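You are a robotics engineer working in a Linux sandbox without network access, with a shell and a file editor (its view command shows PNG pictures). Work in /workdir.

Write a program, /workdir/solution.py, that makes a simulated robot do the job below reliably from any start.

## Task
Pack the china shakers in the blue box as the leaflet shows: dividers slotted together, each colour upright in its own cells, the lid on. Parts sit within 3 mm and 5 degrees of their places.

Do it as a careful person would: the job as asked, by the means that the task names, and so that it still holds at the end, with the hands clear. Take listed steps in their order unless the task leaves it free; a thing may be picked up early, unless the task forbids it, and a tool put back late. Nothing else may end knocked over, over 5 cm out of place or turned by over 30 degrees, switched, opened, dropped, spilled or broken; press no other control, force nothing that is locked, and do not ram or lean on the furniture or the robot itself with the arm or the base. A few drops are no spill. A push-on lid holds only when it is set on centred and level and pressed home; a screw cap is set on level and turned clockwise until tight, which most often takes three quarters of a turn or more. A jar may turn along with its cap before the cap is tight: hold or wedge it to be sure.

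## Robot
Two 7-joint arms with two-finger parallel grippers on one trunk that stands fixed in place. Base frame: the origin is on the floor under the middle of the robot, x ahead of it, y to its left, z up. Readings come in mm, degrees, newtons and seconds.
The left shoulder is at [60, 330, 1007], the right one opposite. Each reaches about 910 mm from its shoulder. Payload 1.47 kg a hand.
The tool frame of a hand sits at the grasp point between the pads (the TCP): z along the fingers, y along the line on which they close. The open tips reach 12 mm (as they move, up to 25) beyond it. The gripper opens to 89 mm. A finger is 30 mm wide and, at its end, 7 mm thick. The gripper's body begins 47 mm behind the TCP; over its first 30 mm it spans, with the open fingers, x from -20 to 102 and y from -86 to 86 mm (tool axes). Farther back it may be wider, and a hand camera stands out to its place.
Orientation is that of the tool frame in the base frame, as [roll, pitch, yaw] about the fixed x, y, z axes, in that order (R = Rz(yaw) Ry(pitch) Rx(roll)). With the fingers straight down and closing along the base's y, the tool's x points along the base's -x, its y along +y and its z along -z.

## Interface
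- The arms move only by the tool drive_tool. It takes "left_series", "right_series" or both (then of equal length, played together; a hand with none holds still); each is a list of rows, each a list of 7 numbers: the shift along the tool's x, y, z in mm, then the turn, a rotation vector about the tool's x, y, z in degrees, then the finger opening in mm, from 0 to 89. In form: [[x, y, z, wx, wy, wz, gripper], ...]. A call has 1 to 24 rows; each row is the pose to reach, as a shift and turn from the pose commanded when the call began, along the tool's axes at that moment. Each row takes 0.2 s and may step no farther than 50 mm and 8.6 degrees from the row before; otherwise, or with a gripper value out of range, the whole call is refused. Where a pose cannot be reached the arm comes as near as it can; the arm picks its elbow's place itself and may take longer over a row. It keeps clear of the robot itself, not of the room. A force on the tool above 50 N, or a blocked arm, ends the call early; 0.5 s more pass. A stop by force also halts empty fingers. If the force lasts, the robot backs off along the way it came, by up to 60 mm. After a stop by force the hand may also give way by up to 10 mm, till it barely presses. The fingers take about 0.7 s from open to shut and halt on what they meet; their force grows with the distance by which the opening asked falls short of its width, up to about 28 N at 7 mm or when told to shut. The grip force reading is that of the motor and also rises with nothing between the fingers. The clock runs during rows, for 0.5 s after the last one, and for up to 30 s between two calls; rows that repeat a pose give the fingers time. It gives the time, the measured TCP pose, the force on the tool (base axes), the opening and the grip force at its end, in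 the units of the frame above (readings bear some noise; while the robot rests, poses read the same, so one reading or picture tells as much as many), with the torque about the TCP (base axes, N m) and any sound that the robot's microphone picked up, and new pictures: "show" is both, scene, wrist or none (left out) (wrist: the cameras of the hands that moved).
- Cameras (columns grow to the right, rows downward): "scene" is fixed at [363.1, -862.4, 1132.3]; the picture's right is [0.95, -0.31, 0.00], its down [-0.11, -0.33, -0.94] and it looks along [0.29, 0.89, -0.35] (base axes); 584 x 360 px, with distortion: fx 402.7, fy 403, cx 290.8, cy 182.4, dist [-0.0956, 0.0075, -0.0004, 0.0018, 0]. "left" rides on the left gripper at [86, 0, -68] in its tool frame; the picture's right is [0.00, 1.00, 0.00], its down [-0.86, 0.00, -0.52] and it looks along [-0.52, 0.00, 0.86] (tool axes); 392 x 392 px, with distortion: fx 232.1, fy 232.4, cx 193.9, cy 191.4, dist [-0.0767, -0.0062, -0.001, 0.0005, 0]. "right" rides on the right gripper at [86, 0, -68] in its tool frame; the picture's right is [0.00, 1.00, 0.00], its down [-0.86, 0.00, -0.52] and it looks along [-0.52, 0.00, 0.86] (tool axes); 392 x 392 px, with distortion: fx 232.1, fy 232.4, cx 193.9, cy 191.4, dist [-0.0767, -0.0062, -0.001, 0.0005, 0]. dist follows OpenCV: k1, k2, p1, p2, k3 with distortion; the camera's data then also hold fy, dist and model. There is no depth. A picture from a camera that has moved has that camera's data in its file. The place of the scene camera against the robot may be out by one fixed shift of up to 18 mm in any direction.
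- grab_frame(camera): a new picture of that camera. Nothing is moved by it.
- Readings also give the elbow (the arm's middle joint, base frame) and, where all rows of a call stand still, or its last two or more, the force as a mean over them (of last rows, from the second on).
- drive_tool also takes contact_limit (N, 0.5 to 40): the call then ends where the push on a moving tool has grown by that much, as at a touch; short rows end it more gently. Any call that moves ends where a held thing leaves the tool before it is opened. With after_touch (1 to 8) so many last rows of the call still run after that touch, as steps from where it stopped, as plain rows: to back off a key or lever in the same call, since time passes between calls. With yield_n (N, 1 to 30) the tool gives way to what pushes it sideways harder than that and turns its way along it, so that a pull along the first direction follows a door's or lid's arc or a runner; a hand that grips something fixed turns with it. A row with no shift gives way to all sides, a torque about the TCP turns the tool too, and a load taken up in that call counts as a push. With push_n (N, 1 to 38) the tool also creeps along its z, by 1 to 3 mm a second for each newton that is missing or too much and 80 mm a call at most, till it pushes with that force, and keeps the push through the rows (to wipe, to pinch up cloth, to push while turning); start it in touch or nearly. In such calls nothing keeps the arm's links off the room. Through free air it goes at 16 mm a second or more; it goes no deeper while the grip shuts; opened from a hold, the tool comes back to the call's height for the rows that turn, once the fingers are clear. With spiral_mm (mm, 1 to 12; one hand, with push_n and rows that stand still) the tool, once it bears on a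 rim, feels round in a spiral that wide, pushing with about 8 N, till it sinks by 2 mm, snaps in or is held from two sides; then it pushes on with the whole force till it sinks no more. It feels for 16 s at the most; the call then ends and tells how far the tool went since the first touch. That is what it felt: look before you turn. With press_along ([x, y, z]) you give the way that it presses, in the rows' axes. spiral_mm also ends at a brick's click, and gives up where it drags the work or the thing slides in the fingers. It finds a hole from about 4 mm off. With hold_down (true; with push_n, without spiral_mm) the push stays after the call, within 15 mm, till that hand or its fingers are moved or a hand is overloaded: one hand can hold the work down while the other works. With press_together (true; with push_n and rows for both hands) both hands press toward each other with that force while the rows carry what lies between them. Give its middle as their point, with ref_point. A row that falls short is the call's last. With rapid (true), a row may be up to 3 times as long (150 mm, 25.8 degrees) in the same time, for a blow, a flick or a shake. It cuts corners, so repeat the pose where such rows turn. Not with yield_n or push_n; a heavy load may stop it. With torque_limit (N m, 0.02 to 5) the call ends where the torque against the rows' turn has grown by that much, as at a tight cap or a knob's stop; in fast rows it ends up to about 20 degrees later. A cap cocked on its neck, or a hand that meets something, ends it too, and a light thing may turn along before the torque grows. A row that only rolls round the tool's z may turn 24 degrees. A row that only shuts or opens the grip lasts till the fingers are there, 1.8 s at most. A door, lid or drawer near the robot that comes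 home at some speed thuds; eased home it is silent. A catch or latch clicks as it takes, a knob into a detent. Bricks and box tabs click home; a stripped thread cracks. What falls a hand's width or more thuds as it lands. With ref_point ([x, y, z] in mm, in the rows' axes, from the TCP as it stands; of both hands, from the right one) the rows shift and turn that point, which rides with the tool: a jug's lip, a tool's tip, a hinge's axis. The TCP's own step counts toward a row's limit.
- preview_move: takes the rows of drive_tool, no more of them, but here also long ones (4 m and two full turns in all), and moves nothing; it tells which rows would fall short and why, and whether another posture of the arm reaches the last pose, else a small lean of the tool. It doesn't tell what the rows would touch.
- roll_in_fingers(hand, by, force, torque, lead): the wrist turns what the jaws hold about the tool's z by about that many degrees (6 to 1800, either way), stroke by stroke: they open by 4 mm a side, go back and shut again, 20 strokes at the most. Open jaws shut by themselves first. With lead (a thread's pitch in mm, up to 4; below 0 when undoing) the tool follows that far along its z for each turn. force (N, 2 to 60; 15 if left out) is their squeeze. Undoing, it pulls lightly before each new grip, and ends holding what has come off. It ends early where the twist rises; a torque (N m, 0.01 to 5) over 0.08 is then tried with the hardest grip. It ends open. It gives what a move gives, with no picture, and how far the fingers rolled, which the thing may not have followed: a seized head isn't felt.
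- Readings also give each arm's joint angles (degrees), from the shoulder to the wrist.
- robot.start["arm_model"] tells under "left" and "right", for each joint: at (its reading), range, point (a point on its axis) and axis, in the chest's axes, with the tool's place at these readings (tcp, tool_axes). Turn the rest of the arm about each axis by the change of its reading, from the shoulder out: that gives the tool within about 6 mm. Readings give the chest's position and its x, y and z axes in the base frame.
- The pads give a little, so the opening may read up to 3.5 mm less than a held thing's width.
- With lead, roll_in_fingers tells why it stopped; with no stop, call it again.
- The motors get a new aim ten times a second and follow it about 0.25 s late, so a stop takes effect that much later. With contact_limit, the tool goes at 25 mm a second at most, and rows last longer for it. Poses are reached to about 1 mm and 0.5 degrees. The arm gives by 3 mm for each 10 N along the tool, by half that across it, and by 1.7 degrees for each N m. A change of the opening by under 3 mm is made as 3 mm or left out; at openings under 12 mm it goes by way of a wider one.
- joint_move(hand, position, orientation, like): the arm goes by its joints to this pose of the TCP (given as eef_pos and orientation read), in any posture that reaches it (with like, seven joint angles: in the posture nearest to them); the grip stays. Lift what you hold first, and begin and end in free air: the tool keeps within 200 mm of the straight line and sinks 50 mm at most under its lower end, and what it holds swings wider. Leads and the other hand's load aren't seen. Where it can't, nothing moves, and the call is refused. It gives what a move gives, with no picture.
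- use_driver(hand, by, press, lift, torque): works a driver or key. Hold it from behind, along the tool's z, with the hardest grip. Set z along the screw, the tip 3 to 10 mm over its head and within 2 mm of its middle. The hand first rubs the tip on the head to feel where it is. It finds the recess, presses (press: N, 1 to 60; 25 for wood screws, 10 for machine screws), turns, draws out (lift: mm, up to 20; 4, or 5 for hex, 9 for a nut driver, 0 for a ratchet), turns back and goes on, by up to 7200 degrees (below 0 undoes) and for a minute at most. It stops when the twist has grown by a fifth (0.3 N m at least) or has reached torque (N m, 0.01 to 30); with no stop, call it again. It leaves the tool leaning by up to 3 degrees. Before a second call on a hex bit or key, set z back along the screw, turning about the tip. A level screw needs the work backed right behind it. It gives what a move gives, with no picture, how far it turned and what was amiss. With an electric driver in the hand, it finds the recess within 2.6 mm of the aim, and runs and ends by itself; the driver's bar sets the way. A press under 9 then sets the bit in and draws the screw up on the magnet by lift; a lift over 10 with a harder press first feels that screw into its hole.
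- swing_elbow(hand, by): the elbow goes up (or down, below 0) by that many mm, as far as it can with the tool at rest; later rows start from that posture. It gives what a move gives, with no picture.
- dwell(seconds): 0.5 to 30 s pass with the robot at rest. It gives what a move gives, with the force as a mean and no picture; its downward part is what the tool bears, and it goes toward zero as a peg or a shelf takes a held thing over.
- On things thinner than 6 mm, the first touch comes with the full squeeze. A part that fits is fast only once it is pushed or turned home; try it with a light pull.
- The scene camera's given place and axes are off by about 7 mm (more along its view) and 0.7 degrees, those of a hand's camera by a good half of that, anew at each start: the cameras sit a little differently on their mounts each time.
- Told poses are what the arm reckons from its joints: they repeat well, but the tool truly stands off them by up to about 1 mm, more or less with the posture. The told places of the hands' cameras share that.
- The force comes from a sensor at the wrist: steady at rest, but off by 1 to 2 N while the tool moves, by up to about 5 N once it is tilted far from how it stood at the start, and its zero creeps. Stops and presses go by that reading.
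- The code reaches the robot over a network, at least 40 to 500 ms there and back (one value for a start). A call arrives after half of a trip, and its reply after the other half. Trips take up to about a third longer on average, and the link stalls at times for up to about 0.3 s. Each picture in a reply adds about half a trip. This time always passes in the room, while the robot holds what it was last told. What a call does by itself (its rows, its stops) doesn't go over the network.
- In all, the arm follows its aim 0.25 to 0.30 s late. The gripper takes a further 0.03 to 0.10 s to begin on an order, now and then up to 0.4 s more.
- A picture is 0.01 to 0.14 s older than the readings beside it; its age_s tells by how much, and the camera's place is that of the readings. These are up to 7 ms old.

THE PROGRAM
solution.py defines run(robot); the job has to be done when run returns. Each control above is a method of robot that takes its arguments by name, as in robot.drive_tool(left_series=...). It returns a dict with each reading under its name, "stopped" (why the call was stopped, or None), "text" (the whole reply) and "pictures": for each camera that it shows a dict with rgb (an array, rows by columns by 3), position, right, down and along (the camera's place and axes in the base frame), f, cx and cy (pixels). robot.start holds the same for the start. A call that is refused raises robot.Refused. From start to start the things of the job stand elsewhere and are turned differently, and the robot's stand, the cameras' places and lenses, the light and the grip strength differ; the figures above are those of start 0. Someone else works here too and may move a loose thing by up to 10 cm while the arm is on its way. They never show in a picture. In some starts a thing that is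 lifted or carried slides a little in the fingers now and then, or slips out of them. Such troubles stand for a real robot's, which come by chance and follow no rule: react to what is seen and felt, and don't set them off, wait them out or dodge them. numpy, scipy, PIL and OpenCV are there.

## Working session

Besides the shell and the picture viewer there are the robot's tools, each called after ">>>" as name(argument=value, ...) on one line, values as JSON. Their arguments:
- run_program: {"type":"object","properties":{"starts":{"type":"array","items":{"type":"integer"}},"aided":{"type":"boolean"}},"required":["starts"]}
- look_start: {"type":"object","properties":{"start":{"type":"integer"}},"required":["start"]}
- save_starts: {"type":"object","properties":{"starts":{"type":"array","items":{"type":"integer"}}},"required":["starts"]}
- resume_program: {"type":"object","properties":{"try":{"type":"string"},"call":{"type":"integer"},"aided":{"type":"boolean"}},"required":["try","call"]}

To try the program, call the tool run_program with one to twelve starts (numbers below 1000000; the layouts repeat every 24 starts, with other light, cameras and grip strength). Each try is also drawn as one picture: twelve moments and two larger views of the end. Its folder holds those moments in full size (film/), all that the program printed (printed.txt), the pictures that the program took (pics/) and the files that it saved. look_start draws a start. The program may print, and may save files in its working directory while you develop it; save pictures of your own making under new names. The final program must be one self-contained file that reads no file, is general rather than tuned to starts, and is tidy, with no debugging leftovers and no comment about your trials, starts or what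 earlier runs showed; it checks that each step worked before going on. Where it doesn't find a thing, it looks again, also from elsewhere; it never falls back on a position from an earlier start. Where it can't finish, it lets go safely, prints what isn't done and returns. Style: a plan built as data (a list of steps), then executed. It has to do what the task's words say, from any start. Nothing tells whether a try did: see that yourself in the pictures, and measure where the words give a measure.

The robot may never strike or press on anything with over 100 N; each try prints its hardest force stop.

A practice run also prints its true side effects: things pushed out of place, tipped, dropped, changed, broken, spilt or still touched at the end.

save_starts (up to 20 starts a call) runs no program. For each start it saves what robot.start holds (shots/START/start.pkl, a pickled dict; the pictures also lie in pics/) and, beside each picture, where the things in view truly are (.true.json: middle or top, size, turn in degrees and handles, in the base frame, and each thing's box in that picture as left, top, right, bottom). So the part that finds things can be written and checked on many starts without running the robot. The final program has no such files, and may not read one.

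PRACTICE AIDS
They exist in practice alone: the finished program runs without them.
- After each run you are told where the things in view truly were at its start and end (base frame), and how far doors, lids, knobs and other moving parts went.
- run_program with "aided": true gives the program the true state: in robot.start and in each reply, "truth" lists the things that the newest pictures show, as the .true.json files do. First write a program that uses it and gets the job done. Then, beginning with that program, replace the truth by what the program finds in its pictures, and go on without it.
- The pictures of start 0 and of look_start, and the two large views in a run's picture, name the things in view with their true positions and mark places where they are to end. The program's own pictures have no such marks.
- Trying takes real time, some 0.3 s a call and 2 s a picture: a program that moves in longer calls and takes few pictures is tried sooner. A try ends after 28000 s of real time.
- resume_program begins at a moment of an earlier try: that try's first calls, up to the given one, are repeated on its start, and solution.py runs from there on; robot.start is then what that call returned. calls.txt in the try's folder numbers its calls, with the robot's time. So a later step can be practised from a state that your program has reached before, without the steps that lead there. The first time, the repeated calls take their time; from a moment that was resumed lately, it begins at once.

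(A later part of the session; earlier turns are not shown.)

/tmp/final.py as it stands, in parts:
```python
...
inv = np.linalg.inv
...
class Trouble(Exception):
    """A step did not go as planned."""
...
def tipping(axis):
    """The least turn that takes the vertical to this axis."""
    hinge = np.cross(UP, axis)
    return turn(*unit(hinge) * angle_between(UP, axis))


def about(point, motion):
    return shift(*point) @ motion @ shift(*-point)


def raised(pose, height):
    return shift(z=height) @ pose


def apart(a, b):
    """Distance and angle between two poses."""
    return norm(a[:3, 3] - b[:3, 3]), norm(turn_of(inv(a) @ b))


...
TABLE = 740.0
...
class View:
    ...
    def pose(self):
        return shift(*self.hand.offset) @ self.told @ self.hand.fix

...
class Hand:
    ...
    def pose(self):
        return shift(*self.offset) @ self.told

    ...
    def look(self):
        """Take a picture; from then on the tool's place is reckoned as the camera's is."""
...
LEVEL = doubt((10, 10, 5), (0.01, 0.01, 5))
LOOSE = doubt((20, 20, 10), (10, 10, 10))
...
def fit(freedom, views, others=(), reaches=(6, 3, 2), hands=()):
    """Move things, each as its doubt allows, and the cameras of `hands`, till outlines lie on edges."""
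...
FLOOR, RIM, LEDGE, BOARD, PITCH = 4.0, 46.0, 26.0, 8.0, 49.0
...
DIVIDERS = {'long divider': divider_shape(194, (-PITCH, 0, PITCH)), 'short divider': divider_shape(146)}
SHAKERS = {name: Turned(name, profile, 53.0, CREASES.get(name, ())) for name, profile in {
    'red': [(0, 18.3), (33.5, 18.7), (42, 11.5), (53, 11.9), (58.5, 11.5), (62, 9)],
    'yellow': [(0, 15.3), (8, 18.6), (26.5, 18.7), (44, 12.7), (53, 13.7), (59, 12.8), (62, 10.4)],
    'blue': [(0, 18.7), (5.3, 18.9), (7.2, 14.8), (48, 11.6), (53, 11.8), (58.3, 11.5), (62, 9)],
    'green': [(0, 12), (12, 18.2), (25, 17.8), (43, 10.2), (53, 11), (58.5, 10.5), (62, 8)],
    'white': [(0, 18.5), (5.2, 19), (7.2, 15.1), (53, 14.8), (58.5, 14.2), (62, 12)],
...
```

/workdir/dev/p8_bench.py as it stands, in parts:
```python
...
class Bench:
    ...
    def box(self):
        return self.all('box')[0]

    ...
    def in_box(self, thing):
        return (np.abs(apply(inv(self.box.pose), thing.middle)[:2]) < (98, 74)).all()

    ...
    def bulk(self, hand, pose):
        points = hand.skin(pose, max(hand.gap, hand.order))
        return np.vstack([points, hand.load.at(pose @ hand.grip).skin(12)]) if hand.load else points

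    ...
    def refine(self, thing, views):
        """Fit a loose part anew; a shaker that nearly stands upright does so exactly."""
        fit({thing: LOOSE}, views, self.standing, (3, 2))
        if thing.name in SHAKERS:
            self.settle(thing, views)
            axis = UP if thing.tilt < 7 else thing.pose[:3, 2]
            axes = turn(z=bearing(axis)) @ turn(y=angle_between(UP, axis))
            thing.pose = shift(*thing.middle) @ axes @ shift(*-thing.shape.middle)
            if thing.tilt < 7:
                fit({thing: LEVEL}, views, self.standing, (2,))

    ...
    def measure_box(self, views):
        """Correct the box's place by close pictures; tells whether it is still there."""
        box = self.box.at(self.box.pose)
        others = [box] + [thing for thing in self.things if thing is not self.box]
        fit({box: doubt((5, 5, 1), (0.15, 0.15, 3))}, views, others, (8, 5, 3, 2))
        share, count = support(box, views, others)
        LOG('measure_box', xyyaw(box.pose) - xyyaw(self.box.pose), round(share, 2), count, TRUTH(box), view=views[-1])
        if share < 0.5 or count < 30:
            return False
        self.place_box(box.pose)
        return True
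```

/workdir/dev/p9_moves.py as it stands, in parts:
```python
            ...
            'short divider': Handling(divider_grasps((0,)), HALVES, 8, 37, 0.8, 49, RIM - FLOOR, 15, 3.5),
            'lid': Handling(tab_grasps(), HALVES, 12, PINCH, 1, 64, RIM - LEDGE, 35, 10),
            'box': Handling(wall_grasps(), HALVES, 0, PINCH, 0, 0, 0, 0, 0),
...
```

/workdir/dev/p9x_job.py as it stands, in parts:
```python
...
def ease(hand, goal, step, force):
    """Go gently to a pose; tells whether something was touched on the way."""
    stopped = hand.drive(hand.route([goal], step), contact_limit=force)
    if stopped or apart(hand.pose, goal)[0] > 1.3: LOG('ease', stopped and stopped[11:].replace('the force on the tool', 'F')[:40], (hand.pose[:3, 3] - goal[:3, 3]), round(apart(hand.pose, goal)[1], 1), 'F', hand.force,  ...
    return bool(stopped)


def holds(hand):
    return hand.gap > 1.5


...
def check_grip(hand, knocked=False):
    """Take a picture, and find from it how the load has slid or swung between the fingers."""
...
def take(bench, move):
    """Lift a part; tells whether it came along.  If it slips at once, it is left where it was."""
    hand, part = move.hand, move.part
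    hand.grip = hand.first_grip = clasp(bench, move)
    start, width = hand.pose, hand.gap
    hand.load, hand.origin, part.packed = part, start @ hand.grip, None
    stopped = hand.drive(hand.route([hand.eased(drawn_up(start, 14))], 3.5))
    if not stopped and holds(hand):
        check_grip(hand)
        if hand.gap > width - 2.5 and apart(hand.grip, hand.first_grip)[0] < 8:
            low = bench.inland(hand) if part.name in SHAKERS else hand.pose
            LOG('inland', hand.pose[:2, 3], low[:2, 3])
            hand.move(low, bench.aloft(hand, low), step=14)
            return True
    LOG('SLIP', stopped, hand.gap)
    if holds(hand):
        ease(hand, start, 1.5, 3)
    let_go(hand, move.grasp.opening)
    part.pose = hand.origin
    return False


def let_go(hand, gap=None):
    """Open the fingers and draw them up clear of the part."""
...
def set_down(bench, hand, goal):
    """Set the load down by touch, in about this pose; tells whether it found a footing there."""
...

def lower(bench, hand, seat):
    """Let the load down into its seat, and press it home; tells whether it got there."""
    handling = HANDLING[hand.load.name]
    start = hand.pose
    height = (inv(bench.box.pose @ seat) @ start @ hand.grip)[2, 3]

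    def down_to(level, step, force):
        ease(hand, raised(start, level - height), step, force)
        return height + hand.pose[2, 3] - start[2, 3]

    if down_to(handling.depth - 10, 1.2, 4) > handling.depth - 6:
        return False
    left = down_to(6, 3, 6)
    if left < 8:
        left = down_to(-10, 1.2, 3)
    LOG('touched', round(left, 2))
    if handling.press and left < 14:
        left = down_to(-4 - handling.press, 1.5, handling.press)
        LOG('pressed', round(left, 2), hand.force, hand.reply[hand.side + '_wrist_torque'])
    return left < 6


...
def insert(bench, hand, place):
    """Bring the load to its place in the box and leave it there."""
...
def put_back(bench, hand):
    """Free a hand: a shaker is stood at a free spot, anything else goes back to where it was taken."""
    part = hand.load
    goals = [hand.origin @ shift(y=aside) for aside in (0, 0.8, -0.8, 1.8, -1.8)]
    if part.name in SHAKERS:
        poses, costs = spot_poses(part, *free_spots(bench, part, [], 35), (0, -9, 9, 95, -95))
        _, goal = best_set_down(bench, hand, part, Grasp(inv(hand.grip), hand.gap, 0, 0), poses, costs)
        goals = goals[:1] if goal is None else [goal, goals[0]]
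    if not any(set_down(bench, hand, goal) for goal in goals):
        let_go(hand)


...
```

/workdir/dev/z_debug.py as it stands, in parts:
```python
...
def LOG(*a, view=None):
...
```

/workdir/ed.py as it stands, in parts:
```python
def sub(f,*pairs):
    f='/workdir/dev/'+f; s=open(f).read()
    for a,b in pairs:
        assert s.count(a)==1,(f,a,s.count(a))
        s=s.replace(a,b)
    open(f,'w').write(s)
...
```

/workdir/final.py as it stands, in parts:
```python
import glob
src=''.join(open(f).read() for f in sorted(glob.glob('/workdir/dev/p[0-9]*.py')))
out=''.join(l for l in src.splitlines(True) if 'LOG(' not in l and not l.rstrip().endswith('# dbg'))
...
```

```bash
cd /workdir; cat > /tmp/e.py <<'EOF'
import sys; sys.path.insert(0,'/workdir')
from ed import *
sub('p8_bench.py',
('''        """Fit a loose part anew; a shaker that nearly stands upright does so exactly."""
        fit({thing: LOOSE}, views, self.standing, (3, 2))
''','''        """Fit a loose part anew; a divider or shaker that nearly stands upright does so exactly."""
        fit({thing: LOOSE}, views, self.standing, (3, 2))
        if thing.name in DIVIDERS and thing.tilt < 3:
            thing.pose = about(thing.middle, inv(tipping(thing.pose[:3, 2]))) @ thing.pose
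            fit({thing: LEVEL}, views, self.standing, (3, 2))
'''),
('''        if share < 0.5 or count < 30:
            return False
''','''        if share < 0.5 or count < 30 or box.pose[2, 3] > TABLE + 6:
            return False
'''))
sub('p9_moves.py',("RIM - LEDGE, 35, 10)","RIM - LEDGE, 30, 10)"))
sub('p9x_job.py',
('''    if handling.press and left < 14:
        left = down_to(-4 - handling.press, 1.5, handling.press)
        LOG('pressed', round(left, 2), hand.force, hand.reply[hand.side + '_wrist_torque'])
    return left < 6
''','''    if handling.press and left < 0.7 * handling.depth:
        left = down_to(-4 - handling.press, 1.5, handling.press)
        LOG('pressed', round(left, 2), hand.force, hand.reply[hand.side + '_wrist_torque'])
        if left >= 6:
            withdraw(bench, hand)
    return left < 6
'''),
('''def lower(bench, hand, seat):
''','''def withdraw(bench, hand):
    """Draw the load up a little.  If the box comes along, the load is wedged in it and is left there."""
    start, part = hand.pose, hand.load
    ease(hand, raised(start, 12), 2, 10)
    if not bench.measure_box([hand.look()]):
        ease(hand, start, 1.5, 3)
        let_go(hand)
        raise Trouble(f'the {part.name} is wedged in the box')


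def lower(bench, hand, seat):
'''),
('''    if not stopped and holds(hand):
        check_grip(hand)
        if hand.gap > width - 2.5 and apart(hand.grip, hand.first_grip)[0] < 8:
''','''    if not stopped and holds(hand):
        view = check_grip(hand)
        free = part.name in SHAKERS or not bench.in_box(part) or bench.measure_box([view])
        if free and hand.gap > width - 2.5 and apart(hand.grip, hand.first_grip)[0] < 8:
'''),
('''    """Lift a part; tells whether it came along.  If it slips at once, it is left where it was."""''',
 '''    """Lift a part; tells whether it came.  If it slips at once, or brings the box along, it is left where it was."""'''),
('''    if not any(set_down(bench, hand, goal) for goal in goals):
        let_go(hand)
''','''    try:
        if any(set_down(bench, hand, goal) for goal in goals):
            return
    except Trouble:
        if not (hand.load and holds(hand)):
            raise
    ease(hand, raised(hand.pose, TABLE - 5 - bench.bulk(hand, hand.pose)[:, 2].min()), 2, 3)
    let_go(hand)
'''),
('''    """Free a hand: a shaker is stood at a free spot, anything else goes back to where it was taken."""''',
 '''    """Free a hand: a shaker is stood at a free spot, anything else goes back to where it was taken.
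    Where that cannot be done, the load is let down onto what is under it."""'''))
EOF
python3 /tmp/e.py; sh build.sh; python3 final.py /tmp/final.py; python3 unused.py /tmp/final.py; wc /tmp/final.py; grep -n "def in_box" -A3 /tmp/final.py; grep -n "def unit" -A3 /tmp/final.py
```

```text
2304 solution.py
def run
undefined set()
  2219  12894 104418 /tmp/final.py
1190:    def in_box(self, thing):
1191-        return (np.abs(apply(inv(self.box.pose), thing.middle)[:2]) < (98, 74)).all()
1192-
1193-    def board_depth(self, points):
53:def unit(vectors):
54-    return vectors / np.maximum(norm(vectors, axis=-1, keepdims=True), 1e-9)
55-
56-
```

>>> run_program(starts=[84,97,98,100,101,103,104,105,106,107,109,111], aided=true)

```text
start 84: the program ran to its end; ended at 1948 s after 804 calls; force stops 0; side effects: none; picture: runs/027_start84/film.png
truly, at the start (base frame, mm): blue shaker box middle [632.0, 154.0, 763.0], turned -77.0 degrees; long divider middle [765.0, -170.0, 768.0], turned -90.0 degrees; long divider middle [798.0, -170.0, 768.0], turned -90.0 degrees; short divider middle [554.0, 439.0, 768.0], turned -85.0 degrees; short divider middle [584.0, 442.0, 768.0], turned -85.0 degrees; short divider middle [614.0, 444.0, 768.0], turned -85.0 degrees; red china shaker middle [862.0, -148.0, 771.0], turned 94.0 degrees; red china shaker middle [569.0, -98.0, 779.0], turned -15.0 degrees; yellow china shaker middle [707.0, -227.0, 779.0], turned 4.0 degrees; yellow china shaker middle [644.0, -137.0, 779.0], turned -90.0 degrees; blue china shaker middle [530.0, -209.0, 775.0], turned -28.0 degrees; blue china shaker middle [642.0, 8.0, 755.0], turned -167.0 degrees; green china shaker middle [557.0, 38.0, 756.0], turned -169.0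 degrees; green china shaker middle [869.0, -243.0, 771.0], turned 14.0 degrees; white china shaker middle [769.0, 21.0, 757.0], turned -158.0 degrees; white china shaker middle [644.0, -203.0, 779.0], turned -90.0 degrees
truly, at the end (base frame, mm): blue shaker box middle [632.0, 136.0, 763.0], turned -102.0 degrees; long divider middle [657.0, 132.0, 764.0], turned -102.0 degrees; long divider middle [608.0, 142.0, 764.0], turned -102.0 degrees; short divider middle [642.0, 185.0, 764.0], turned 168.0 degrees; short divider middle [632.0, 137.0, 764.0], turned 168.0 degrees; short divider middle [622.0, 88.0, 764.0], turned 168.0 degrees; red china shaker middle [696.0, 199.0, 775.0], turned 127.0 degrees; red china shaker middle [684.0, 150.0, 775.0], turned 18.0 degrees; yellow china shaker middle [675.0, 103.0, 775.0], turned 21.0 degrees; yellow china shaker middle [665.0, 54.0, 775.0], turned -43.0 degrees; blue china shaker middle [638.0, 160.0, 775.0], turned 6.0 degrees; blue china shaker middle [647.0, 208.0, 775.0], turned 17.0 degrees; green china shaker middle [628.0, 112.0, 775.0], turned 69.0 degrees; green china shaker middle [617.0, 65.0, 775.0], turned 77.0 degrees; white china shaker middle [600.0, 218.0, 775.0], turned 124.0 degrees; white china shaker middle [589.0, 171.0, 775.0], turned -11.0 degrees
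Setback: the right hand did not arrive (stopped in row 8 (right hand): the held thing left the tool; the commanded pose is now the measured one).
The box is packed and closed.

start 97: the program ran to its end; ended at 1363 s after 675 calls; force stops 0; side effects: none; picture: runs/027_start97/film.png
truly, at the start (base frame, mm): blue shaker box middle [639.0, 73.0, 763.0], turned 15.0 degrees; long divider middle [765.0, -220.0, 768.0], turned -90.0 degrees; long divider middle [798.0, -220.0, 768.0], turned -90.0 degrees; short divider middle [559.0, 349.0, 768.0], turned -80.0 degrees; short divider middle [589.0, 354.0, 768.0], turned -80.0 degrees; short divider middle [618.0, 359.0, 768.0], turned -80.0 degrees; red china shaker middle [653.0, -302.0, 779.0], turned 174.0 degrees; red china shaker middle [562.0, -94.0, 779.0], turned -54.0 degrees; yellow china shaker middle [721.0, -278.0, 779.0], turned -175.0 degrees; yellow china shaker middle [858.0, -177.0, 771.0], turned -68.0 degrees; blue china shaker middle [554.0, -259.0, 779.0], turned 119.0 degrees; blue china shaker middle [776.0, -33.0, 755.0], turned 179.0 degrees; green china shaker middle [644.0, -98.0, 779.0], turned 159.0 degrees; green china shaker middle [870.0, -256.0, 771.0], turned -169.0 degrees; white china shaker middle [580.0, -187.0, 779.0], turned -90.0 degrees; white china shaker middle [721.0, -340.0, 779.0], turned 58.0 degrees
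truly, at the end (base frame, mm): blue shaker box middle [640.0, 73.0, 763.0], turned 14.0 degrees; long divider middle [647.0, 48.0, 764.0], turned -166.0 degrees; long divider middle [634.0, 96.0, 764.0], turned -166.0 degrees; short divider middle [688.0, 85.0, 764.0], turned -76.0 degrees; short divider middle [641.0, 72.0, 764.0], turned -76.0 degrees; short divider middle [593.0, 60.0, 764.0], turned -75.0 degrees; red china shaker middle [675.0, 31.0, 775.0], turned 173.0 degrees; red china shaker middle [724.0, 43.0, 775.0], turned -69.0 degrees; yellow china shaker middle [629.0, 19.0, 775.0], turned -86.0 degrees; yellow china shaker middle [582.0, 7.0, 775.0], turned -84.0 degrees; blue china shaker middle [710.0, 90.0, 775.0], turned -166.0 degrees; blue china shaker middle [664.0, 79.0, 775.0], turned 76.0 degrees; green china shaker middle [617.0, 66.0, 775.0], turned 158.0 degrees; green china shaker middle [570.0, 55.0, 775.0], turned -169.0 degrees; white china shaker middle [652.0, 126.0, 775.0], turned -90.0 degrees; white china shaker middle [700.0, 138.0, 775.0], turned 118.0 degrees
Setback: no blue shaker can be got at.
The box is packed and closed.

start 98: the program ran to its end; ended at 1144 s after 579 calls; force stops 0; side effects: none; picture: runs/027_start98/film.png
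truly, at the start (base frame, mm): blue shaker box middle [465.0, 467.0, 763.0], turned 159.0 degrees; long divider middle [752.0, 307.0, 768.0], turned -44.0 degrees; long divider middle [775.0, 330.0, 768.0], turned -44.0 degrees; short divider middle [181.0, 605.0, 768.0], turned -48.0 degrees; short divider middle [204.0, 625.0, 768.0], turned -48.0 degrees; short divider middle [226.0, 645.0, 768.0], turned -48.0 degrees; red china shaker middle [739.0, 151.0, 779.0], turned -44.0 degrees; red china shaker middle [512.0, 251.0, 779.0], turned -51.0 degrees; yellow china shaker middle [748.0, 261.0, 779.0], turned -131.0 degrees; yellow china shaker middle [825.0, 399.0, 771.0], turned -33.0 degrees; blue china shaker middle [647.0, 151.0, 779.0], turned -44.0 degrees; blue china shaker middle [596.0, 365.0, 775.0], turned 51.0 degrees; green china shaker middle [597.0, 289.0, 779.0], turned -44.0 degrees; green china shaker middle [801.0, 181.0, 779.0], turned 48.0 degrees; white china shaker middle [599.0, 197.0, 779.0], turned -44.0 degrees; white china shaker middle [691.0, 197.0, 779.0], turned -44.0 degrees
truly, at the end (base frame, mm): blue shaker box middle [465.0, 467.0, 763.0], turned 160.0 degrees; long divider middle [457.0, 443.0, 764.0], turned -21.0 degrees; long divider middle [474.0, 490.0, 764.0], turned -21.0 degrees; short divider middle [466.0, 467.0, 764.0], turned -111.0 degrees; short divider middle [420.0, 484.0, 764.0], turned -111.0 degrees; short divider middle [512.0, 449.0, 764.0], turned -111.0 degrees; red china shaker middle [460.0, 520.0, 775.0], turned 40.0 degrees; red china shaker middle [413.0, 538.0, 775.0], turned -57.0 degrees; yellow china shaker middle [506.0, 504.0, 775.0], turned -77.0 degrees; yellow china shaker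 middle [552.0, 486.0, 775.0], turned -22.0 degrees; blue china shaker middle [442.0, 474.0, 775.0], turned 40.0 degrees; blue china shaker middle [397.0, 493.0, 775.0], turned 60.0 degrees; green china shaker middle [534.0, 441.0, 775.0], turned 26.0 degrees; green china shaker middle [488.0, 458.0, 775.0], turned 117.0 degrees; white china shaker middle [426.0, 429.0, 775.0], turned -4.0 degrees; white china shaker middle [379.0, 447.0, 775.0], turned -5.0 degrees
The box is packed and closed.

start 100: the program ran to its end; ended at 1604 s after 687 calls; force stops 0; side effects: none; picture: runs/027_start100/film.png
truly, at the start (base frame, mm): blue shaker box middle [637.0, 84.0, 763.0], turned -165.0 degrees; long divider middle [747.0, -195.0, 768.0], turned -84.0 degrees; long divider middle [780.0, -192.0, 768.0], turned -84.0 degrees; short divider middle [567.0, 389.0, 768.0], turned -91.0 degrees; short divider middle [597.0, 389.0, 768.0], turned -91.0 degrees; short divider middle [627.0, 388.0, 768.0], turned -91.0 degrees; red china shaker middle [846.0, -308.0, 771.0], turned -109.0 degrees; red china shaker middle [553.0, -114.0, 779.0], turned -84.0 degrees; yellow china shaker middle [694.0, -233.0, 779.0], turned -84.0 degrees; yellow china shaker middle [861.0, -231.0, 771.0], turned 39.0 degrees; blue china shaker middle [566.0, -246.0, 779.0], turned -84.0 degrees; blue china shaker middle [689.0, -70.0, 779.0], turned -110.0 degrees; green china shaker middle [617.0, -108.0, 779.0], turned -84.0 degrees; green china shaker middle [700.0, -299.0, 779.0], turned -84.0 degrees; white china shaker middle [560.0, -180.0, 779.0], turned -84.0 degrees; white china shaker middle [630.0, -240.0, 779.0], turned -84.0 degrees
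truly, at the end (base frame, mm): blue shaker box middle [640.0, 84.0, 763.0], turned -165.0 degrees; long divider middle [647.0, 61.0, 764.0], turned -165.0 degrees; long divider middle [634.0, 109.0, 764.0], turned -165.0 degrees; short divider middle [688.0, 97.0, 764.0], turned 105.0 degrees; short divider middle [640.0, 84.0, 764.0], turned 105.0 degrees; short divider middle [592.0, 72.0, 764.0], turned 105.0 degrees; red china shaker middle [723.0, 56.0, 775.0], turned -94.0 degrees; red china shaker middle [675.0, 44.0, 775.0], turned -116.0 degrees; yellow china shaker middle [628.0, 30.0, 775.0], turned -11.0 degrees; yellow china shaker middle [581.0, 19.0, 775.0], turned 39.0 degrees; blue china shaker middle [663.0, 91.0, 775.0], turned -101.0 degrees; blue china shaker middle [712.0, 104.0, 775.0], turned -110.0 degrees; green china shaker middle [569.0, 66.0, 775.0], turned -41.0 degrees; green china shaker middle [616.0, 79.0, 775.0], turned -70.0 degrees; white china shaker middle [699.0, 151.0, 775.0], turned -101.0 degrees; white china shaker middle [652.0, 138.0, 775.0], turned -14.0 degrees
Setback: the black is not where it should be.
Setback: the right hand did not arrive (stopped in row 7 (right hand): the held thing left the tool; the commanded pose is now the measured one).
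Setback: the right hand did not arrive (stopped in row 12 (right hand): the held thing left the tool; the commanded pose is now the measured one).
The box is packed and closed.

start 101: the program ran to its end; ended at 1191 s after 526 calls; force stops 0; side effects: none; picture: runs/027_start101/film.png
truly, at the start (base frame, mm): blue shaker box middle [656.0, 80.0, 763.0], turned -30.0 degrees; long divider middle [757.0, -227.0, 768.0], turned -91.0 degrees; long divider middle [790.0, -228.0, 768.0], turned -91.0 degrees; short divider middle [560.0, 376.0, 768.0], turned -88.0 degrees; short divider middle [590.0, 376.0, 768.0], turned -88.0 degrees; short divider middle [620.0, 377.0, 768.0], turned -88.0 degrees; red china shaker middle [634.0, -323.0, 779.0], turned -91.0 degrees; red china shaker middle [575.0, -123.0, 779.0], turned -91.0 degrees; yellow china shaker middle [840.0, -272.0, 771.0], turned 83.0 degrees; yellow china shaker middle [637.0, -191.0, 779.0], turned -91.0 degrees; blue china shaker middle [571.0, -255.0, 779.0], turned -91.0 degrees; blue china shaker middle [703.0, -127.0, 779.0], turned -91.0 degrees; green china shaker middle [639.0, -125.0, 779.0], turned -91.0 degrees; green china shaker middle [716.0, -250.0, 779.0], turned 69.0 degrees; white china shaker middle [573.0, -189.0, 779.0], turned -91.0 degrees; white china shaker middle [718.0, -183.0, 779.0], turned -4.0 degrees
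truly, at the end (base frame, mm): blue shaker box middle [628.0, 47.0, 763.0], turned -30.0 degrees; long divider middle [641.0, 69.0, 764.0], turned 150.0 degrees; long divider middle [615.0, 26.0, 764.0], turned 150.0 degrees; short divider middle [585.0, 72.0, 764.0], turned -120.0 degrees; short divider middle [629.0, 48.0, 764.0], turned -120.0 degrees; short divider middle [671.0, 23.0, 764.0], turned -121.0 degrees; red china shaker middle [589.0, 126.0, 775.0], turned -17.0 degrees; red china shaker middle [632.0, 101.0, 775.0], turned -46.0 degrees; yellow china shaker middle [674.0, 77.0, 775.0], turned 128.0 degrees; yellow china shaker middle [715.0, 52.0, 775.0], turned -92.0 degrees; blue china shaker middle [606.0, 59.0, 775.0], turned -46.0 degrees; blue china shaker middle [564.0, 85.0, 775.0], turned -47.0 degrees; green china shaker middle [691.0, 11.0, 775.0], turned -61.0 degrees; green china shaker middle [650.0, 34.0, 775.0], turned 114.0 degrees; white china shaker middle [582.0, 18.0, 775.0], turned -2.0 degrees; white china shaker middle [539.0, 42.0, 775.0], turned 11.0 degrees
The box is packed and closed.

start 103: the program ran to its end; ended at 1282 s after 608 calls; force stops 0; side effects: none; picture: runs/027_start103/film.png
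truly, at the start (base frame, mm): blue shaker box middle [658.0, 72.0, 763.0], turned -41.0 degrees; long divider middle [765.0, -220.0, 768.0], turned -90.0 degrees; long divider middle [798.0, -220.0, 768.0], turned -90.0 degrees; short divider middle [542.0, 360.0, 768.0], turned -87.0 degrees; short divider middle [572.0, 361.0, 768.0], turned -87.0 degrees; short divider middle [602.0, 363.0, 768.0], turned -87.0 degrees; red china shaker middle [641.0, -280.0, 779.0], turned -61.0 degrees; red china shaker middle [641.0, -353.0, 779.0], turned 146.0 degrees; yellow china shaker middle [723.0, -283.0, 779.0], turned 71.0 degrees; yellow china shaker middle [644.0, -187.0, 779.0], turned -90.0 degrees; blue china shaker middle [580.0, -253.0, 779.0], turned -90.0 degrees; blue china shaker middle [708.0, -121.0, 779.0], turned -90.0 degrees; green china shaker middle [650.0, -130.0, 779.0], turned 154.0 degrees; green china shaker middle [874.0, -161.0, 771.0], turned 65.0 degrees; white china shaker middle [580.0, -187.0, 779.0], turned -90.0 degrees; white china shaker middle [873.0, -260.0, 771.0], turned 132.0 degrees
truly, at the end (base frame, mm): blue shaker box middle [628.0, 54.0, 763.0], turned -41.0 degrees; long divider middle [645.0, 72.0, 764.0], turned 139.0 degrees; long divider middle [612.0, 35.0, 764.0], turned 139.0 degrees; short divider middle [591.0, 86.0, 764.0], turned -131.0 degrees; short divider middle [628.0, 54.0, 764.0], turned -131.0 degrees; short divider middle [665.0, 21.0, 764.0], turned -131.0 degrees; red china shaker middle [604.0, 138.0, 775.0], turned 3.0 degrees; red china shaker middle [640.0, 107.0, 775.0], turned -175.0 degrees; yellow china shaker middle [677.0, 75.0, 775.0], turned 91.0 degrees; yellow china shaker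 middle [715.0, 43.0, 775.0], turned -56.0 degrees; blue china shaker middle [608.0, 70.0, 775.0], turned -100.0 degrees; blue china shaker middle [572.0, 102.0, 775.0], turned -55.0 degrees; green china shaker middle [646.0, 37.0, 775.0], turned -171.0 degrees; green china shaker middle [684.0, 5.0, 775.0], turned 23.0 degrees; white china shaker middle [578.0, 32.0, 775.0], turned -97.0 degrees; white china shaker middle [540.0, 65.0, 775.0], turned -148.0 degrees
Setback: the black is not where it should be.
The box is packed and closed.

start 104: the program ran to its end; ended at 1398 s after 655 calls; force stops 0; side effects: none; picture: runs/027_start104/film.png
truly, at the start (base frame, mm): blue shaker box middle [635.0, 94.0, 763.0], turned 122.0 degrees; long divider middle [748.0, -243.0, 768.0], turned -102.0 degrees; long divider middle [781.0, -250.0, 768.0], turned -102.0 degrees; short divider middle [553.0, 391.0, 768.0], turned -88.0 degrees; short divider middle [583.0, 392.0, 768.0], turned -88.0 degrees; short divider middle [613.0, 393.0, 768.0], turned -88.0 degrees; red china shaker middle [872.0, -252.0, 771.0], turned 9.0 degrees; red china shaker middle [539.0, -312.0, 779.0], turned 118.0 degrees; yellow china shaker middle [870.0, -320.0, 771.0], turned 14.0 degrees; yellow china shaker middle [636.0, -187.0, 779.0], turned -102.0 degrees; blue china shaker middle [549.0, -241.0, 779.0], turned -14.0 degrees; blue china shaker middle [712.0, -135.0, 779.0], turned -102.0 degrees; green china shaker middle [656.0, -93.0, 779.0], turned 141.0 degrees; green china shaker middle [621.0, -306.0, 779.0], turned -22.0 degrees; white china shaker middle [574.0, -174.0, 779.0], turned -102.0 degrees; white china shaker middle [623.0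, -252.0, 779.0], turned -102.0 degrees
truly, at the end (base frame, mm): blue shaker box middle [609.0, 79.0, 763.0], turned 110.0 degrees; long divider middle [633.0, 87.0, 764.0], turned -70.0 degrees; long divider middle [585.0, 70.0, 764.0], turned -70.0 degrees; short divider middle [592.0, 125.0, 764.0], turned -160.0 degrees; short divider middle [609.0, 78.0, 764.0], turned -160.0 degrees; short divider middle [625.0, 32.0, 764.0], turned -160.0 degrees; red china shaker middle [630.0, 164.0, 775.0], turned 88.0 degrees; red china shaker middle [646.0, 117.0, 775.0], turned -177.0 degrees; yellow china shaker middle [680.0, 25.0, 775.0], turned 108.0 degrees; yellow china shaker middle [663.0, 72.0, 775.0], turned -81.0 degrees; blue china shaker middle [600.0, 101.0, 775.0], turned -9.0 degrees; blue china shaker middle [583.0, 148.0, 775.0], turned -82.0 degrees; green china shaker middle [617.0, 56.0, 775.0], turned 145.0 degrees; green china shaker middle [634.0, 9.0, 775.0], turned -2.0 degrees; white china shaker middle [555.0, 84.0, 775.0], turned -52.0 degrees; white china shaker middle [538.0, 131.0, 775.0], turned -82.0 degrees
Setback: the right hand has no free way.
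The box is packed and closed.

start 105: the program ran to its end; ended at 1450 s after 685 calls; force stops 0; side effects: none; picture: runs/027_start105/film.png
truly, at the start (base frame, mm): blue shaker box middle [635.0, 79.0, 763.0], turned 93.0 degrees; long divider middle [758.0, -244.0, 768.0], turned -94.0 degrees; long divider middle [791.0, -247.0, 768.0], turned -94.0 degrees; short divider middle [566.0, 369.0, 768.0], turned -87.0 degrees; short divider middle [595.0, 371.0, 768.0], turned -87.0 degrees; short divider middle [625.0, 373.0, 768.0], turned -87.0 degrees; red china shaker middle [630.0, -335.0, 779.0], turned -94.0 degrees; red china shaker middle [588.0, -104.0, 779.0], turned -82.0 degrees; yellow china shaker middle [708.0, -265.0, 779.0], turned -170.0 degrees; yellow china shaker middle [626.0, -190.0, 779.0], turned -163.0 degrees; blue china shaker middle [733.0, -52.0, 755.0], turned 163.0 degrees; blue china shaker middle [791.0, -92.0, 775.0], turned 77.0 degrees; green china shaker middle [658.0, -103.0, 779.0], turned -54.0 degrees; green china shaker middle [694.0, -339.0, 779.0], turned -94.0 degrees; white china shaker middle [552.0, -188.0, 779.0], turned 177.0 degrees; white china shaker middle [635.0, -269.0, 779.0], turned -94.0 degrees
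truly, at the end (base frame, mm): blue shaker box middle [607.0, 79.0, 763.0], turned 94.0 degrees; long divider middle [632.0, 81.0, 764.0], turned -86.0 degrees; long divider middle [582.0, 78.0, 764.0], turned 94.0 degrees; short divider middle [604.0, 129.0, 764.0], turned -176.0 degrees; short divider middle [607.0, 79.0, 764.0], turned -176.0 degrees; short divider middle [610.0, 30.0, 764.0], turned -177.0 degrees; red china shaker middle [654.0, 106.0, 775.0], turned -16.0 degrees; red china shaker middle [651.0, 155.0, 775.0], turned -32.0 degrees; yellow china shaker middle [657.0, 58.0, 775.0], turned -166.0 degrees; yellow china shaker middle [660.0, 8.0, 775.0], turned -128.0 degrees; blue china shaker middle [602.0, 152.0, 775.0], turned 157.0 degrees; blue china shaker middle [605.0, 103.0, 775.0], turned 86.0 degrees; green china shaker middle [612.0, 7.0, 775.0], turned -50.0 degrees; green china shaker middle [608.0, 54.0, 775.0], turned -75.0 degrees; white china shaker middle [554.0, 149.0, 775.0], turned -149.0 degrees; white china shaker middle [556.0, 99.0, 775.0], turned -45.0 degrees
Setback: the black is not where it should be.
The box is packed and closed.

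start 106: the program ran to its end; ended at 1213 s after 584 calls; force stops 0; side effects: none; picture: runs/027_start106/film.png
truly, at the start (base frame, mm): blue shaker box middle [704.0, 62.0, 763.0], turned -65.0 degrees; long divider middle [765.0, -220.0, 768.0], turned -90.0 degrees; long divider middle [798.0, -220.0, 768.0], turned -90.0 degrees; short divider middle [564.0, 349.0, 768.0], turned -86.0 degrees; short divider middle [594.0, 351.0, 768.0], turned -86.0 degrees; short divider middle [624.0, 354.0, 768.0], turned -86.0 degrees; red china shaker middle [644.0, -319.0, 779.0], turned -90.0 degrees; red china shaker middle [532.0, -84.0, 775.0], turned -154.0 degrees; yellow china shaker middle [862.0, -194.0, 771.0], turned -44.0 degrees; yellow china shaker middle [870.0, -272.0, 771.0], turned -46.0 degrees; blue china shaker middle [580.0, -253.0, 779.0], turned -90.0 degrees; blue china shaker middle [708.0, -121.0, 779.0], turned -90.0 degrees; green china shaker middle [644.0, -147.0, 779.0], turned -59.0 degrees; green china shaker middle [708.0, -319.0, 779.0], turned -90.0 degrees; white china shaker middle [530.0, -194.0, 775.0], turned -119.0 degrees; white china shaker middle [650.0, -217.0, 779.0], turned 102.0 degrees
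truly, at the end (base frame, mm): blue shaker box middle [641.0, 46.0, 763.0], turned -77.0 degrees; long divider middle [665.0, 51.0, 764.0], turned -77.0 degrees; long divider middle [617.0, 40.0, 764.0], turned 104.0 degrees; short divider middle [630.0, 93.0, 764.0], turned 14.0 degrees; short divider middle [641.0, 46.0, 764.0], turned 14.0 degrees; short divider middle [652.0, -2.0, 764.0], turned 14.0 degrees; red china shaker middle [683.0, 82.0, 775.0], turned -78.0 degrees; red china shaker middle [670.0, 127.0, 775.0], turned -137.0 degrees; yellow china shaker middle [706.0, -15.0, 775.0], turned 29.0 degrees; yellow china shaker middle [695.0, 33.0, 775.0], turned 43.0 degrees; blue china shaker middle [636.0, 69.0, 775.0], turned -92.0 degrees; blue china shaker middle [624.0, 117.0, 775.0], turned -76.0 degrees; green china shaker middle [659.0, -25.0, 775.0], turned 12.0 degrees; green china shaker middle [646.0, 22.0, 775.0], turned -77.0 degrees; white china shaker middle [588.0, 57.0, 775.0], turned -60.0 degrees; white china shaker middle [577.0, 105.0, 775.0], turned 115.0 degrees
The box is packed and closed.

start 107: the program ran to its end; ended at 1467 s after 720 calls; force stops 0; side effects: none; picture: runs/027_start107/film.png
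truly, at the start (base frame, mm): blue shaker box middle [644.0, 158.0, 763.0], turned -86.0 degrees; long divider middle [765.0, -170.0, 768.0], turned -90.0 degrees; long divider middle [798.0, -170.0, 768.0], turned -90.0 degrees; short divider middle [560.0, 440.0, 768.0], turned -90.0 degrees; short divider middle [590.0, 440.0, 768.0], turned -90.0 degrees; short divider middle [620.0, 440.0, 768.0], turned -90.0 degrees; red china shaker middle [696.0, -292.0, 779.0], turned -135.0 degrees; red china shaker middle [508.0, 2.0, 759.0], turned -131.0 degrees; yellow china shaker middle [708.0, -203.0, 779.0], turned -90.0 degrees; yellow china shaker middle [644.0, -137.0, 779.0], turned -90.0 degrees; blue china shaker middle [566.0, -219.0, 779.0], turned -100.0 degrees; blue china shaker middle [703.0, -47.0, 779.0], turned -66.0 degrees; green china shaker middle [656.0, 21.0, 756.0], turned 144.0 degrees; green china shaker middle [854.0, -161.0, 771.0], turned 51.0 degrees; white china shaker middle [795.0, -353.0, 757.0], turned 6.0 degrees; white china shaker middle [644.0, -203.0, 779.0], turned -90.0 degrees
truly, at the end (base frame, mm): blue shaker box middle [598.0, 110.0, 763.0], turned -85.0 degrees; long divider middle [623.0, 112.0, 764.0], turned -85.0 degrees; long divider middle [573.0, 108.0, 764.0], turned 95.0 degrees; short divider middle [594.0, 159.0, 764.0], turned -175.0 degrees; short divider middle [598.0, 110.0, 764.0], turned -176.0 degrees; short divider middle [602.0, 60.0, 764.0], turned -176.0 degrees; red china shaker middle [645.0, 137.0, 775.0], turned -101.0 degrees; red china shaker middle [641.0, 187.0, 775.0], turned -4.0 degrees; yellow china shaker middle [648.0, 88.0, 775.0], turned -55.0 degrees; yellow china shaker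 middle [652.0, 40.0, 775.0], turned -26.0 degrees; blue china shaker middle [597.0, 134.0, 775.0], turned -95.0 degrees; blue china shaker middle [592.0, 183.0, 775.0], turned -17.0 degrees; green china shaker middle [604.0, 37.0, 775.0], turned -156.0 degrees; green china shaker middle [601.0, 86.0, 775.0], turned 130.0 degrees; white china shaker middle [548.0, 131.0, 775.0], turned -11.0 degrees; white china shaker middle [544.0, 178.0, 775.0], turned -86.0 degrees
The box is packed and closed.

start 109: the program ran to its end; ended at 1166 s after 547 calls; force stops 0; side effects: none; picture: runs/027_start109/film.png
truly, at the start (base frame, mm): blue shaker box middle [605.0, 97.0, 763.0], turned -98.0 degrees; long divider middle [751.0, -197.0, 768.0], turned -91.0 degrees; long divider middle [784.0, -197.0, 768.0], turned -91.0 degrees; short divider middle [553.0, 381.0, 768.0], turned -79.0 degrees; short divider middle [583.0, 387.0, 768.0], turned -79.0 degrees; short divider middle [612.0, 392.0, 768.0], turned -79.0 degrees; red china shaker middle [629.0, -295.0, 779.0], turned -91.0 degrees; red china shaker middle [819.0, -76.0, 771.0], turned 112.0 degrees; yellow china shaker middle [849.0, -258.0, 771.0], turned 122.0 degrees; yellow china shaker middle [631.0, -163.0, 779.0], turned -91.0 degrees; blue china shaker middle [566.0, -228.0, 779.0], turned -91.0 degrees; blue china shaker middle [696.0, -98.0, 779.0], turned -91.0 degrees; green china shaker middle [568.0, -97.0, 779.0], turned 66.0 degrees; green china shaker middle [693.0, -296.0, 779.0], turned -91.0 degrees; white china shaker middle [567.0, -162.0, 779.0], turned -91.0 degrees; white china shaker middle [671.0, -233.0, 779.0], turned 163.0 degrees
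truly, at the end (base frame, mm): blue shaker box middle [609.0, 97.0, 763.0], turned -98.0 degrees; long divider middle [634.0, 94.0, 764.0], turned -98.0 degrees; long divider middle [584.0, 100.0, 764.0], turned -98.0 degrees; short divider middle [616.0, 146.0, 764.0], turned -8.0 degrees; short divider middle [609.0, 97.0, 764.0], turned -8.0 degrees; short divider middle [603.0, 48.0, 764.0], turned -7.0 degrees; red china shaker middle [660.0, 115.0, 775.0], turned -39.0 degrees; red china shaker middle [668.0, 162.0, 775.0], turned 104.0 degrees; yellow china shaker middle [653.0, 65.0, 775.0], turned -171.0 degrees; yellow china shaker middle [647.0, 17.0, 775.0], turned -54.0 degrees; blue china shaker middle [612.0, 120.0, 775.0], turned -68.0 degrees; blue china shaker middle [618.0, 170.0, 775.0], turned -53.0 degrees; green china shaker middle [599.0, 23.0, 775.0], turned 28.0 degrees; green china shaker middle [605.0, 72.0, 775.0], turned -70.0 degrees; white china shaker middle [563.0, 127.0, 775.0], turned -23.0 degrees; white china shaker middle [570.0, 176.0, 775.0], turned 156.0 degrees
Setback: the green is not where it should be.
The box is packed and closed.

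start 111: the program ran to its end; ended at 1374 s after 630 calls; force stops 1, the hardest at 50 N; side effects: none; picture: runs/027_start111/film.png
truly, at the start (base frame, mm): blue shaker box middle [678.0, 191.0, 763.0], turned 69.0 degrees; long divider middle [763.0, -132.0, 768.0], turned -91.0 degrees; long divider middle [796.0, -133.0, 768.0], turned -91.0 degrees; short divider middle [569.0, 520.0, 768.0], turned -101.0 degrees; short divider middle [599.0, 514.0, 768.0], turned -101.0 degrees; short divider middle [628.0, 509.0, 768.0], turned -101.0 degrees; red china shaker middle [854.0, -58.0, 771.0], turned 12.0 degrees; red china shaker middle [549.0, 23.0, 775.0], turned -179.0 degrees; yellow china shaker middle [705.0, -164.0, 779.0], turned -91.0 degrees; yellow china shaker middle [858.0, -116.0, 771.0], turned -93.0 degrees; blue china shaker middle [554.0, -146.0, 779.0], turned -127.0 degrees; blue china shaker middle [685.0, 23.0, 775.0], turned 57.0 degrees; green china shaker middle [649.0, -49.0, 779.0], turned 165.0 degrees; green china shaker middle [689.0, -242.0, 779.0], turned 56.0 degrees; white china shaker middle [557.0, -77.0, 779.0], turned 8.0 degrees; white china shaker middle [641.0, -163.0, 779.0], turned -91.0 degrees
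truly, at the end (base frame, mm): blue shaker box middle [635.0, 158.0, 763.0], turned 68.0 degrees; long divider middle [658.0, 149.0, 764.0], turned -112.0 degrees; long divider middle [612.0, 167.0, 764.0], turned -112.0 degrees; short divider middle [654.0, 203.0, 764.0], turned 159.0 degrees; short divider middle [635.0, 158.0, 764.0], turned 159.0 degrees; short divider middle [616.0, 112.0, 764.0], turned 159.0 degrees; red china shaker middle [689.0, 163.0, 775.0], turned 35.0 degrees; red china shaker middle [707.0, 208.0, 775.0], turned -164.0 degrees; yellow china shaker middle [671.0, 117.0, 775.0], turned -68.0 degrees; yellow china shaker middle [653.0, 72.0, 775.0], turned -56.0 degrees; blue china shaker middle [662.0, 227.0, 775.0], turned -103.0 degrees; blue china shaker middle [644.0, 180.0, 775.0], turned -8.0 degrees; green china shaker middle [607.0, 89.0, 775.0], turned -157.0 degrees; green china shaker middle [626.0, 134.0, 775.0], turned 35.0 degrees; white china shaker middle [617.0, 244.0, 775.0], turned 31.0 degrees; white china shaker middle [598.0, 198.0, 775.0], turned -68.0 degrees
The box is packed and closed.
```

```bash
cd /workdir; cat rep.sh; ./rep.sh 027 2>&1 | cut -c1-210 | head -120
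```

```text
#!/bin/sh
# usage: rep.sh RUNNUMBER  -> short report per start
for d in runs/$1_start*; do echo "== $d"; grep -h "WOUND\|^j3\|TROUBLE\|SLIP\|SOUND\|^relay\|^slid\|Traceback\|^stock.*{'" $d/dbg.txt | sed 's/array//g; s/the commanded pose is now the measured one//' | cut -c1-150 | uniq -c | sed 's/^ *1 //'; python3 - $d <<'P'
import re,sys,numpy as np
L=[l for l in open(sys.argv[1]+'/dbg.txt') if l.startswith('PLACED')]
m=[float(re.search(r'\] (\d+\.\d) ',l).group(1)) for l in L]
t=[np.hypot(*map(float,re.search(r'TRUE\[(.*?)\]',l).group(1).split()[:2])) for l in L if 'TRUE' in l]
n=sum(l.startswith('insert') for l in open(sys.argv[1]+'/dbg.txt'))
print(f'placed {len(L)} inserts {n} worst misfit {max(m or [0])} worst true {max(t or [0]):.1f}')
P
done
== runs/027_start100
relay blue (([680., -40., 740.]), 0)
TROUBLE the black is not where it should be
TROUBLE the right hand did not arrive (stopped in row 7 (right hand): the held thing left the tool; )
TROUBLE the right hand did not arrive (stopped in row 12 (right hand): the held thing left the tool; )
relay white (([675.8, -277.6, 750.9]), 9)
j3 [13.3 23.6 29.5 38.9 50.6]
placed 18 inserts 18 worst misfit 0.7 worst true 1.5
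== runs/027_start101
slid None [-0.5 0.3 0.4] [657.2 80.9 740. -30.4] [625.2 48.9 740. -30.4]
j3 [9.8 15.1 22.3 28. 36.9]
placed 18 inserts 18 worst misfit 0.7 worst true 1.4
== runs/027_start103
relay black (([580., -120., 748.]), 0)
relay red (([580., -60., 740.]), 0)
slid None [-0.2 0. 0.2] [658.3 71. 740.1 -41.3] [626.3 55. 740.1 -41.3]
TROUBLE the black is not where it should be
j3 [8.8 18.3 28.4 36.2 43.4]
placed 18 inserts 18 worst misfit 0.5 worst true 1.3
== runs/027_start104
relay green (([700., -60., 740.]), 0)
relay black (([593.3, -404.6, 762.1]), 97)
relay black (([676.6, -343.4, 750.5]), 9)
TROUBLE the right hand has no free way
WOUND right False [54.8, 9.0, -57.8, 107.4, 10.8, 48.0, -7.2] [640.1 -330.2 1030.]
WOUND left False [-27.4, -4.1, 62.7, 122.9, 8.4, 24.3, -106.3] [529.1 -11.1 1030.]
slid None [-0.8 -0.1 -0.1] [634. 93. 740.1 -58.3] [602. 77. 740.1 -70.3]
j3 [12.1 22.1 31.4 42.7 62.7]
placed 18 inserts 19 worst misfit 0.7 worst true 1.9
== runs/027_start105
relay white (([700., -140., 748.]), 0)
relay red (([740., 220., 740.]), 0)
relay green (([680., -60., 740.]), 0)
relay blue (([660., -400., 740.]), 0)
relay blue None
slid None [0.1 -0.2 0.2] [634.9 80.6 740.1 -87.] [602.9 80.6 740.1 -87.]
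relay blue (([735.3, 141.3, 742.9]), 9)
TROUBLE the black is not where it should be
j3 [11. 22.5 31. 38.3 48.5]
placed 18 inserts 18 worst misfit 0.7 worst true 1.6
== runs/027_start106
relay white (([580., -140., 748.]), 0)
relay red (([680., 540., 740.]), 0)
slid None [0.6 0.3 -0.4] [704.1 60.9 740. -64.8] [640.1 44.9 740. -76.8]
j3 [7.3 14.8 19.5 23.2 31.9]
placed 18 inserts 18 worst misfit 0.9 worst true 2.7
== runs/027_start107
relay red (([698.7, 544.7, 750.9]), 9)
relay black (([613.3, -375.4, 761.7]), 96)
relay white (([635.4, -233.2, 767.4]), 95)
relay white (([617.6, -75.8, 750.9]), 9)
relay black (([795.2, 100. , 742.5]), 9)
relay green (([620. , -410.1, 763.8]), 103)
relay green (([576.6, -116.6, 749.9]), 9)
slid None [-0.4 0.3 0.6] [644. 157.9 740. -85.7] [596. 109.9 740. -85.7]
j3 [15.1 25. 32.7 44.7 51.7]
placed 18 inserts 18 worst misfit 0.6 worst true 2.1
== runs/027_start109
TROUBLE the green is not where it should be
j3 [11.1 17.3 23. 32.4 51.4]
placed 18 inserts 18 worst misfit 0.6 worst true 1.7
== runs/027_start111
relay black (([620., -100., 748.]), 0)
relay blue (([740., 320., 740.]), 0)
relay white (([720., -40., 748.]), 0)
relay red (([640., 680., 740.]), 0)
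relay blue (([760., 60., 740.]), 0)
slid None [1.1 0.3 -0.3] [677.7 189.8 739.9 -111.5] [629.7 157.8 739.9 -111.5]
j3 [9.8 16.9 23.8 38.5 51.]
placed 18 inserts 18 worst misfit 0.5 worst true 1.5
== runs/027_start84
relay blue (([680., -80., 748.]), 0)
relay green None
relay black (([593.3, -375.4, 761.2]), 96)
relay black (([796.6, 116.6, 742.5]), 9)
relay blue (([695.2, 560. , 750.9]), 9)
relay white (([670.9, 640. , 759.3]), 94)
relay white (([642.4, 635.8, 742.9]), 9)
slid None [-1.1 0.2 3.] [632.6 154.5 739.9 -77.3] [664.6 170.5 739.9 -101.3]
relay green (([620. , -409.9, 765.3]), 105)
relay green (([715.2, 0. , 741.9]), 9)
slid None [0. 1. 4.] [662.5 170. 739.7 -101.3] [630.5 138. 739.7 -101.3]
TROUBLE the right hand did not arrive (stopped in row 8 (right hand): the held thing left the tool; )
j3 [12.8 22.6 32.1 41.5 47.6]
placed 18 inserts 19 worst misfit 0.6 worst true 1.5
== runs/027_start97
relay blue (([700., -60., 740.]), 0)
relay black (([660., -380., 740.]), 0)
relay red (([700., -120., 748.]), 0)
relay blue None
WOUND left False [51.0, 6.7, -55.3, 121.1, 8.2, 43.4, 84.2] [581.3 356.4 936.6]
relay blue None
TROUBLE no blue shaker can be got at
relay blue (([660. , -310.7, 768.]), 98)
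relay blue (([675.2, -260. , 750.9]), 9)
j3 [17.5 27.1 35.6 41.3 55.3]
placed 18 inserts 18 worst misfit 0.7 worst true 1.6
== runs/027_start98
relay red (([640., 440., 740.]), 0)
relay blue (([600., 380., 740.]), 0)
j3 [11.5 16.3 27.1 38. 51.1]
placed 18 inserts 18 worst misfit 0.6 worst true 1.9
```

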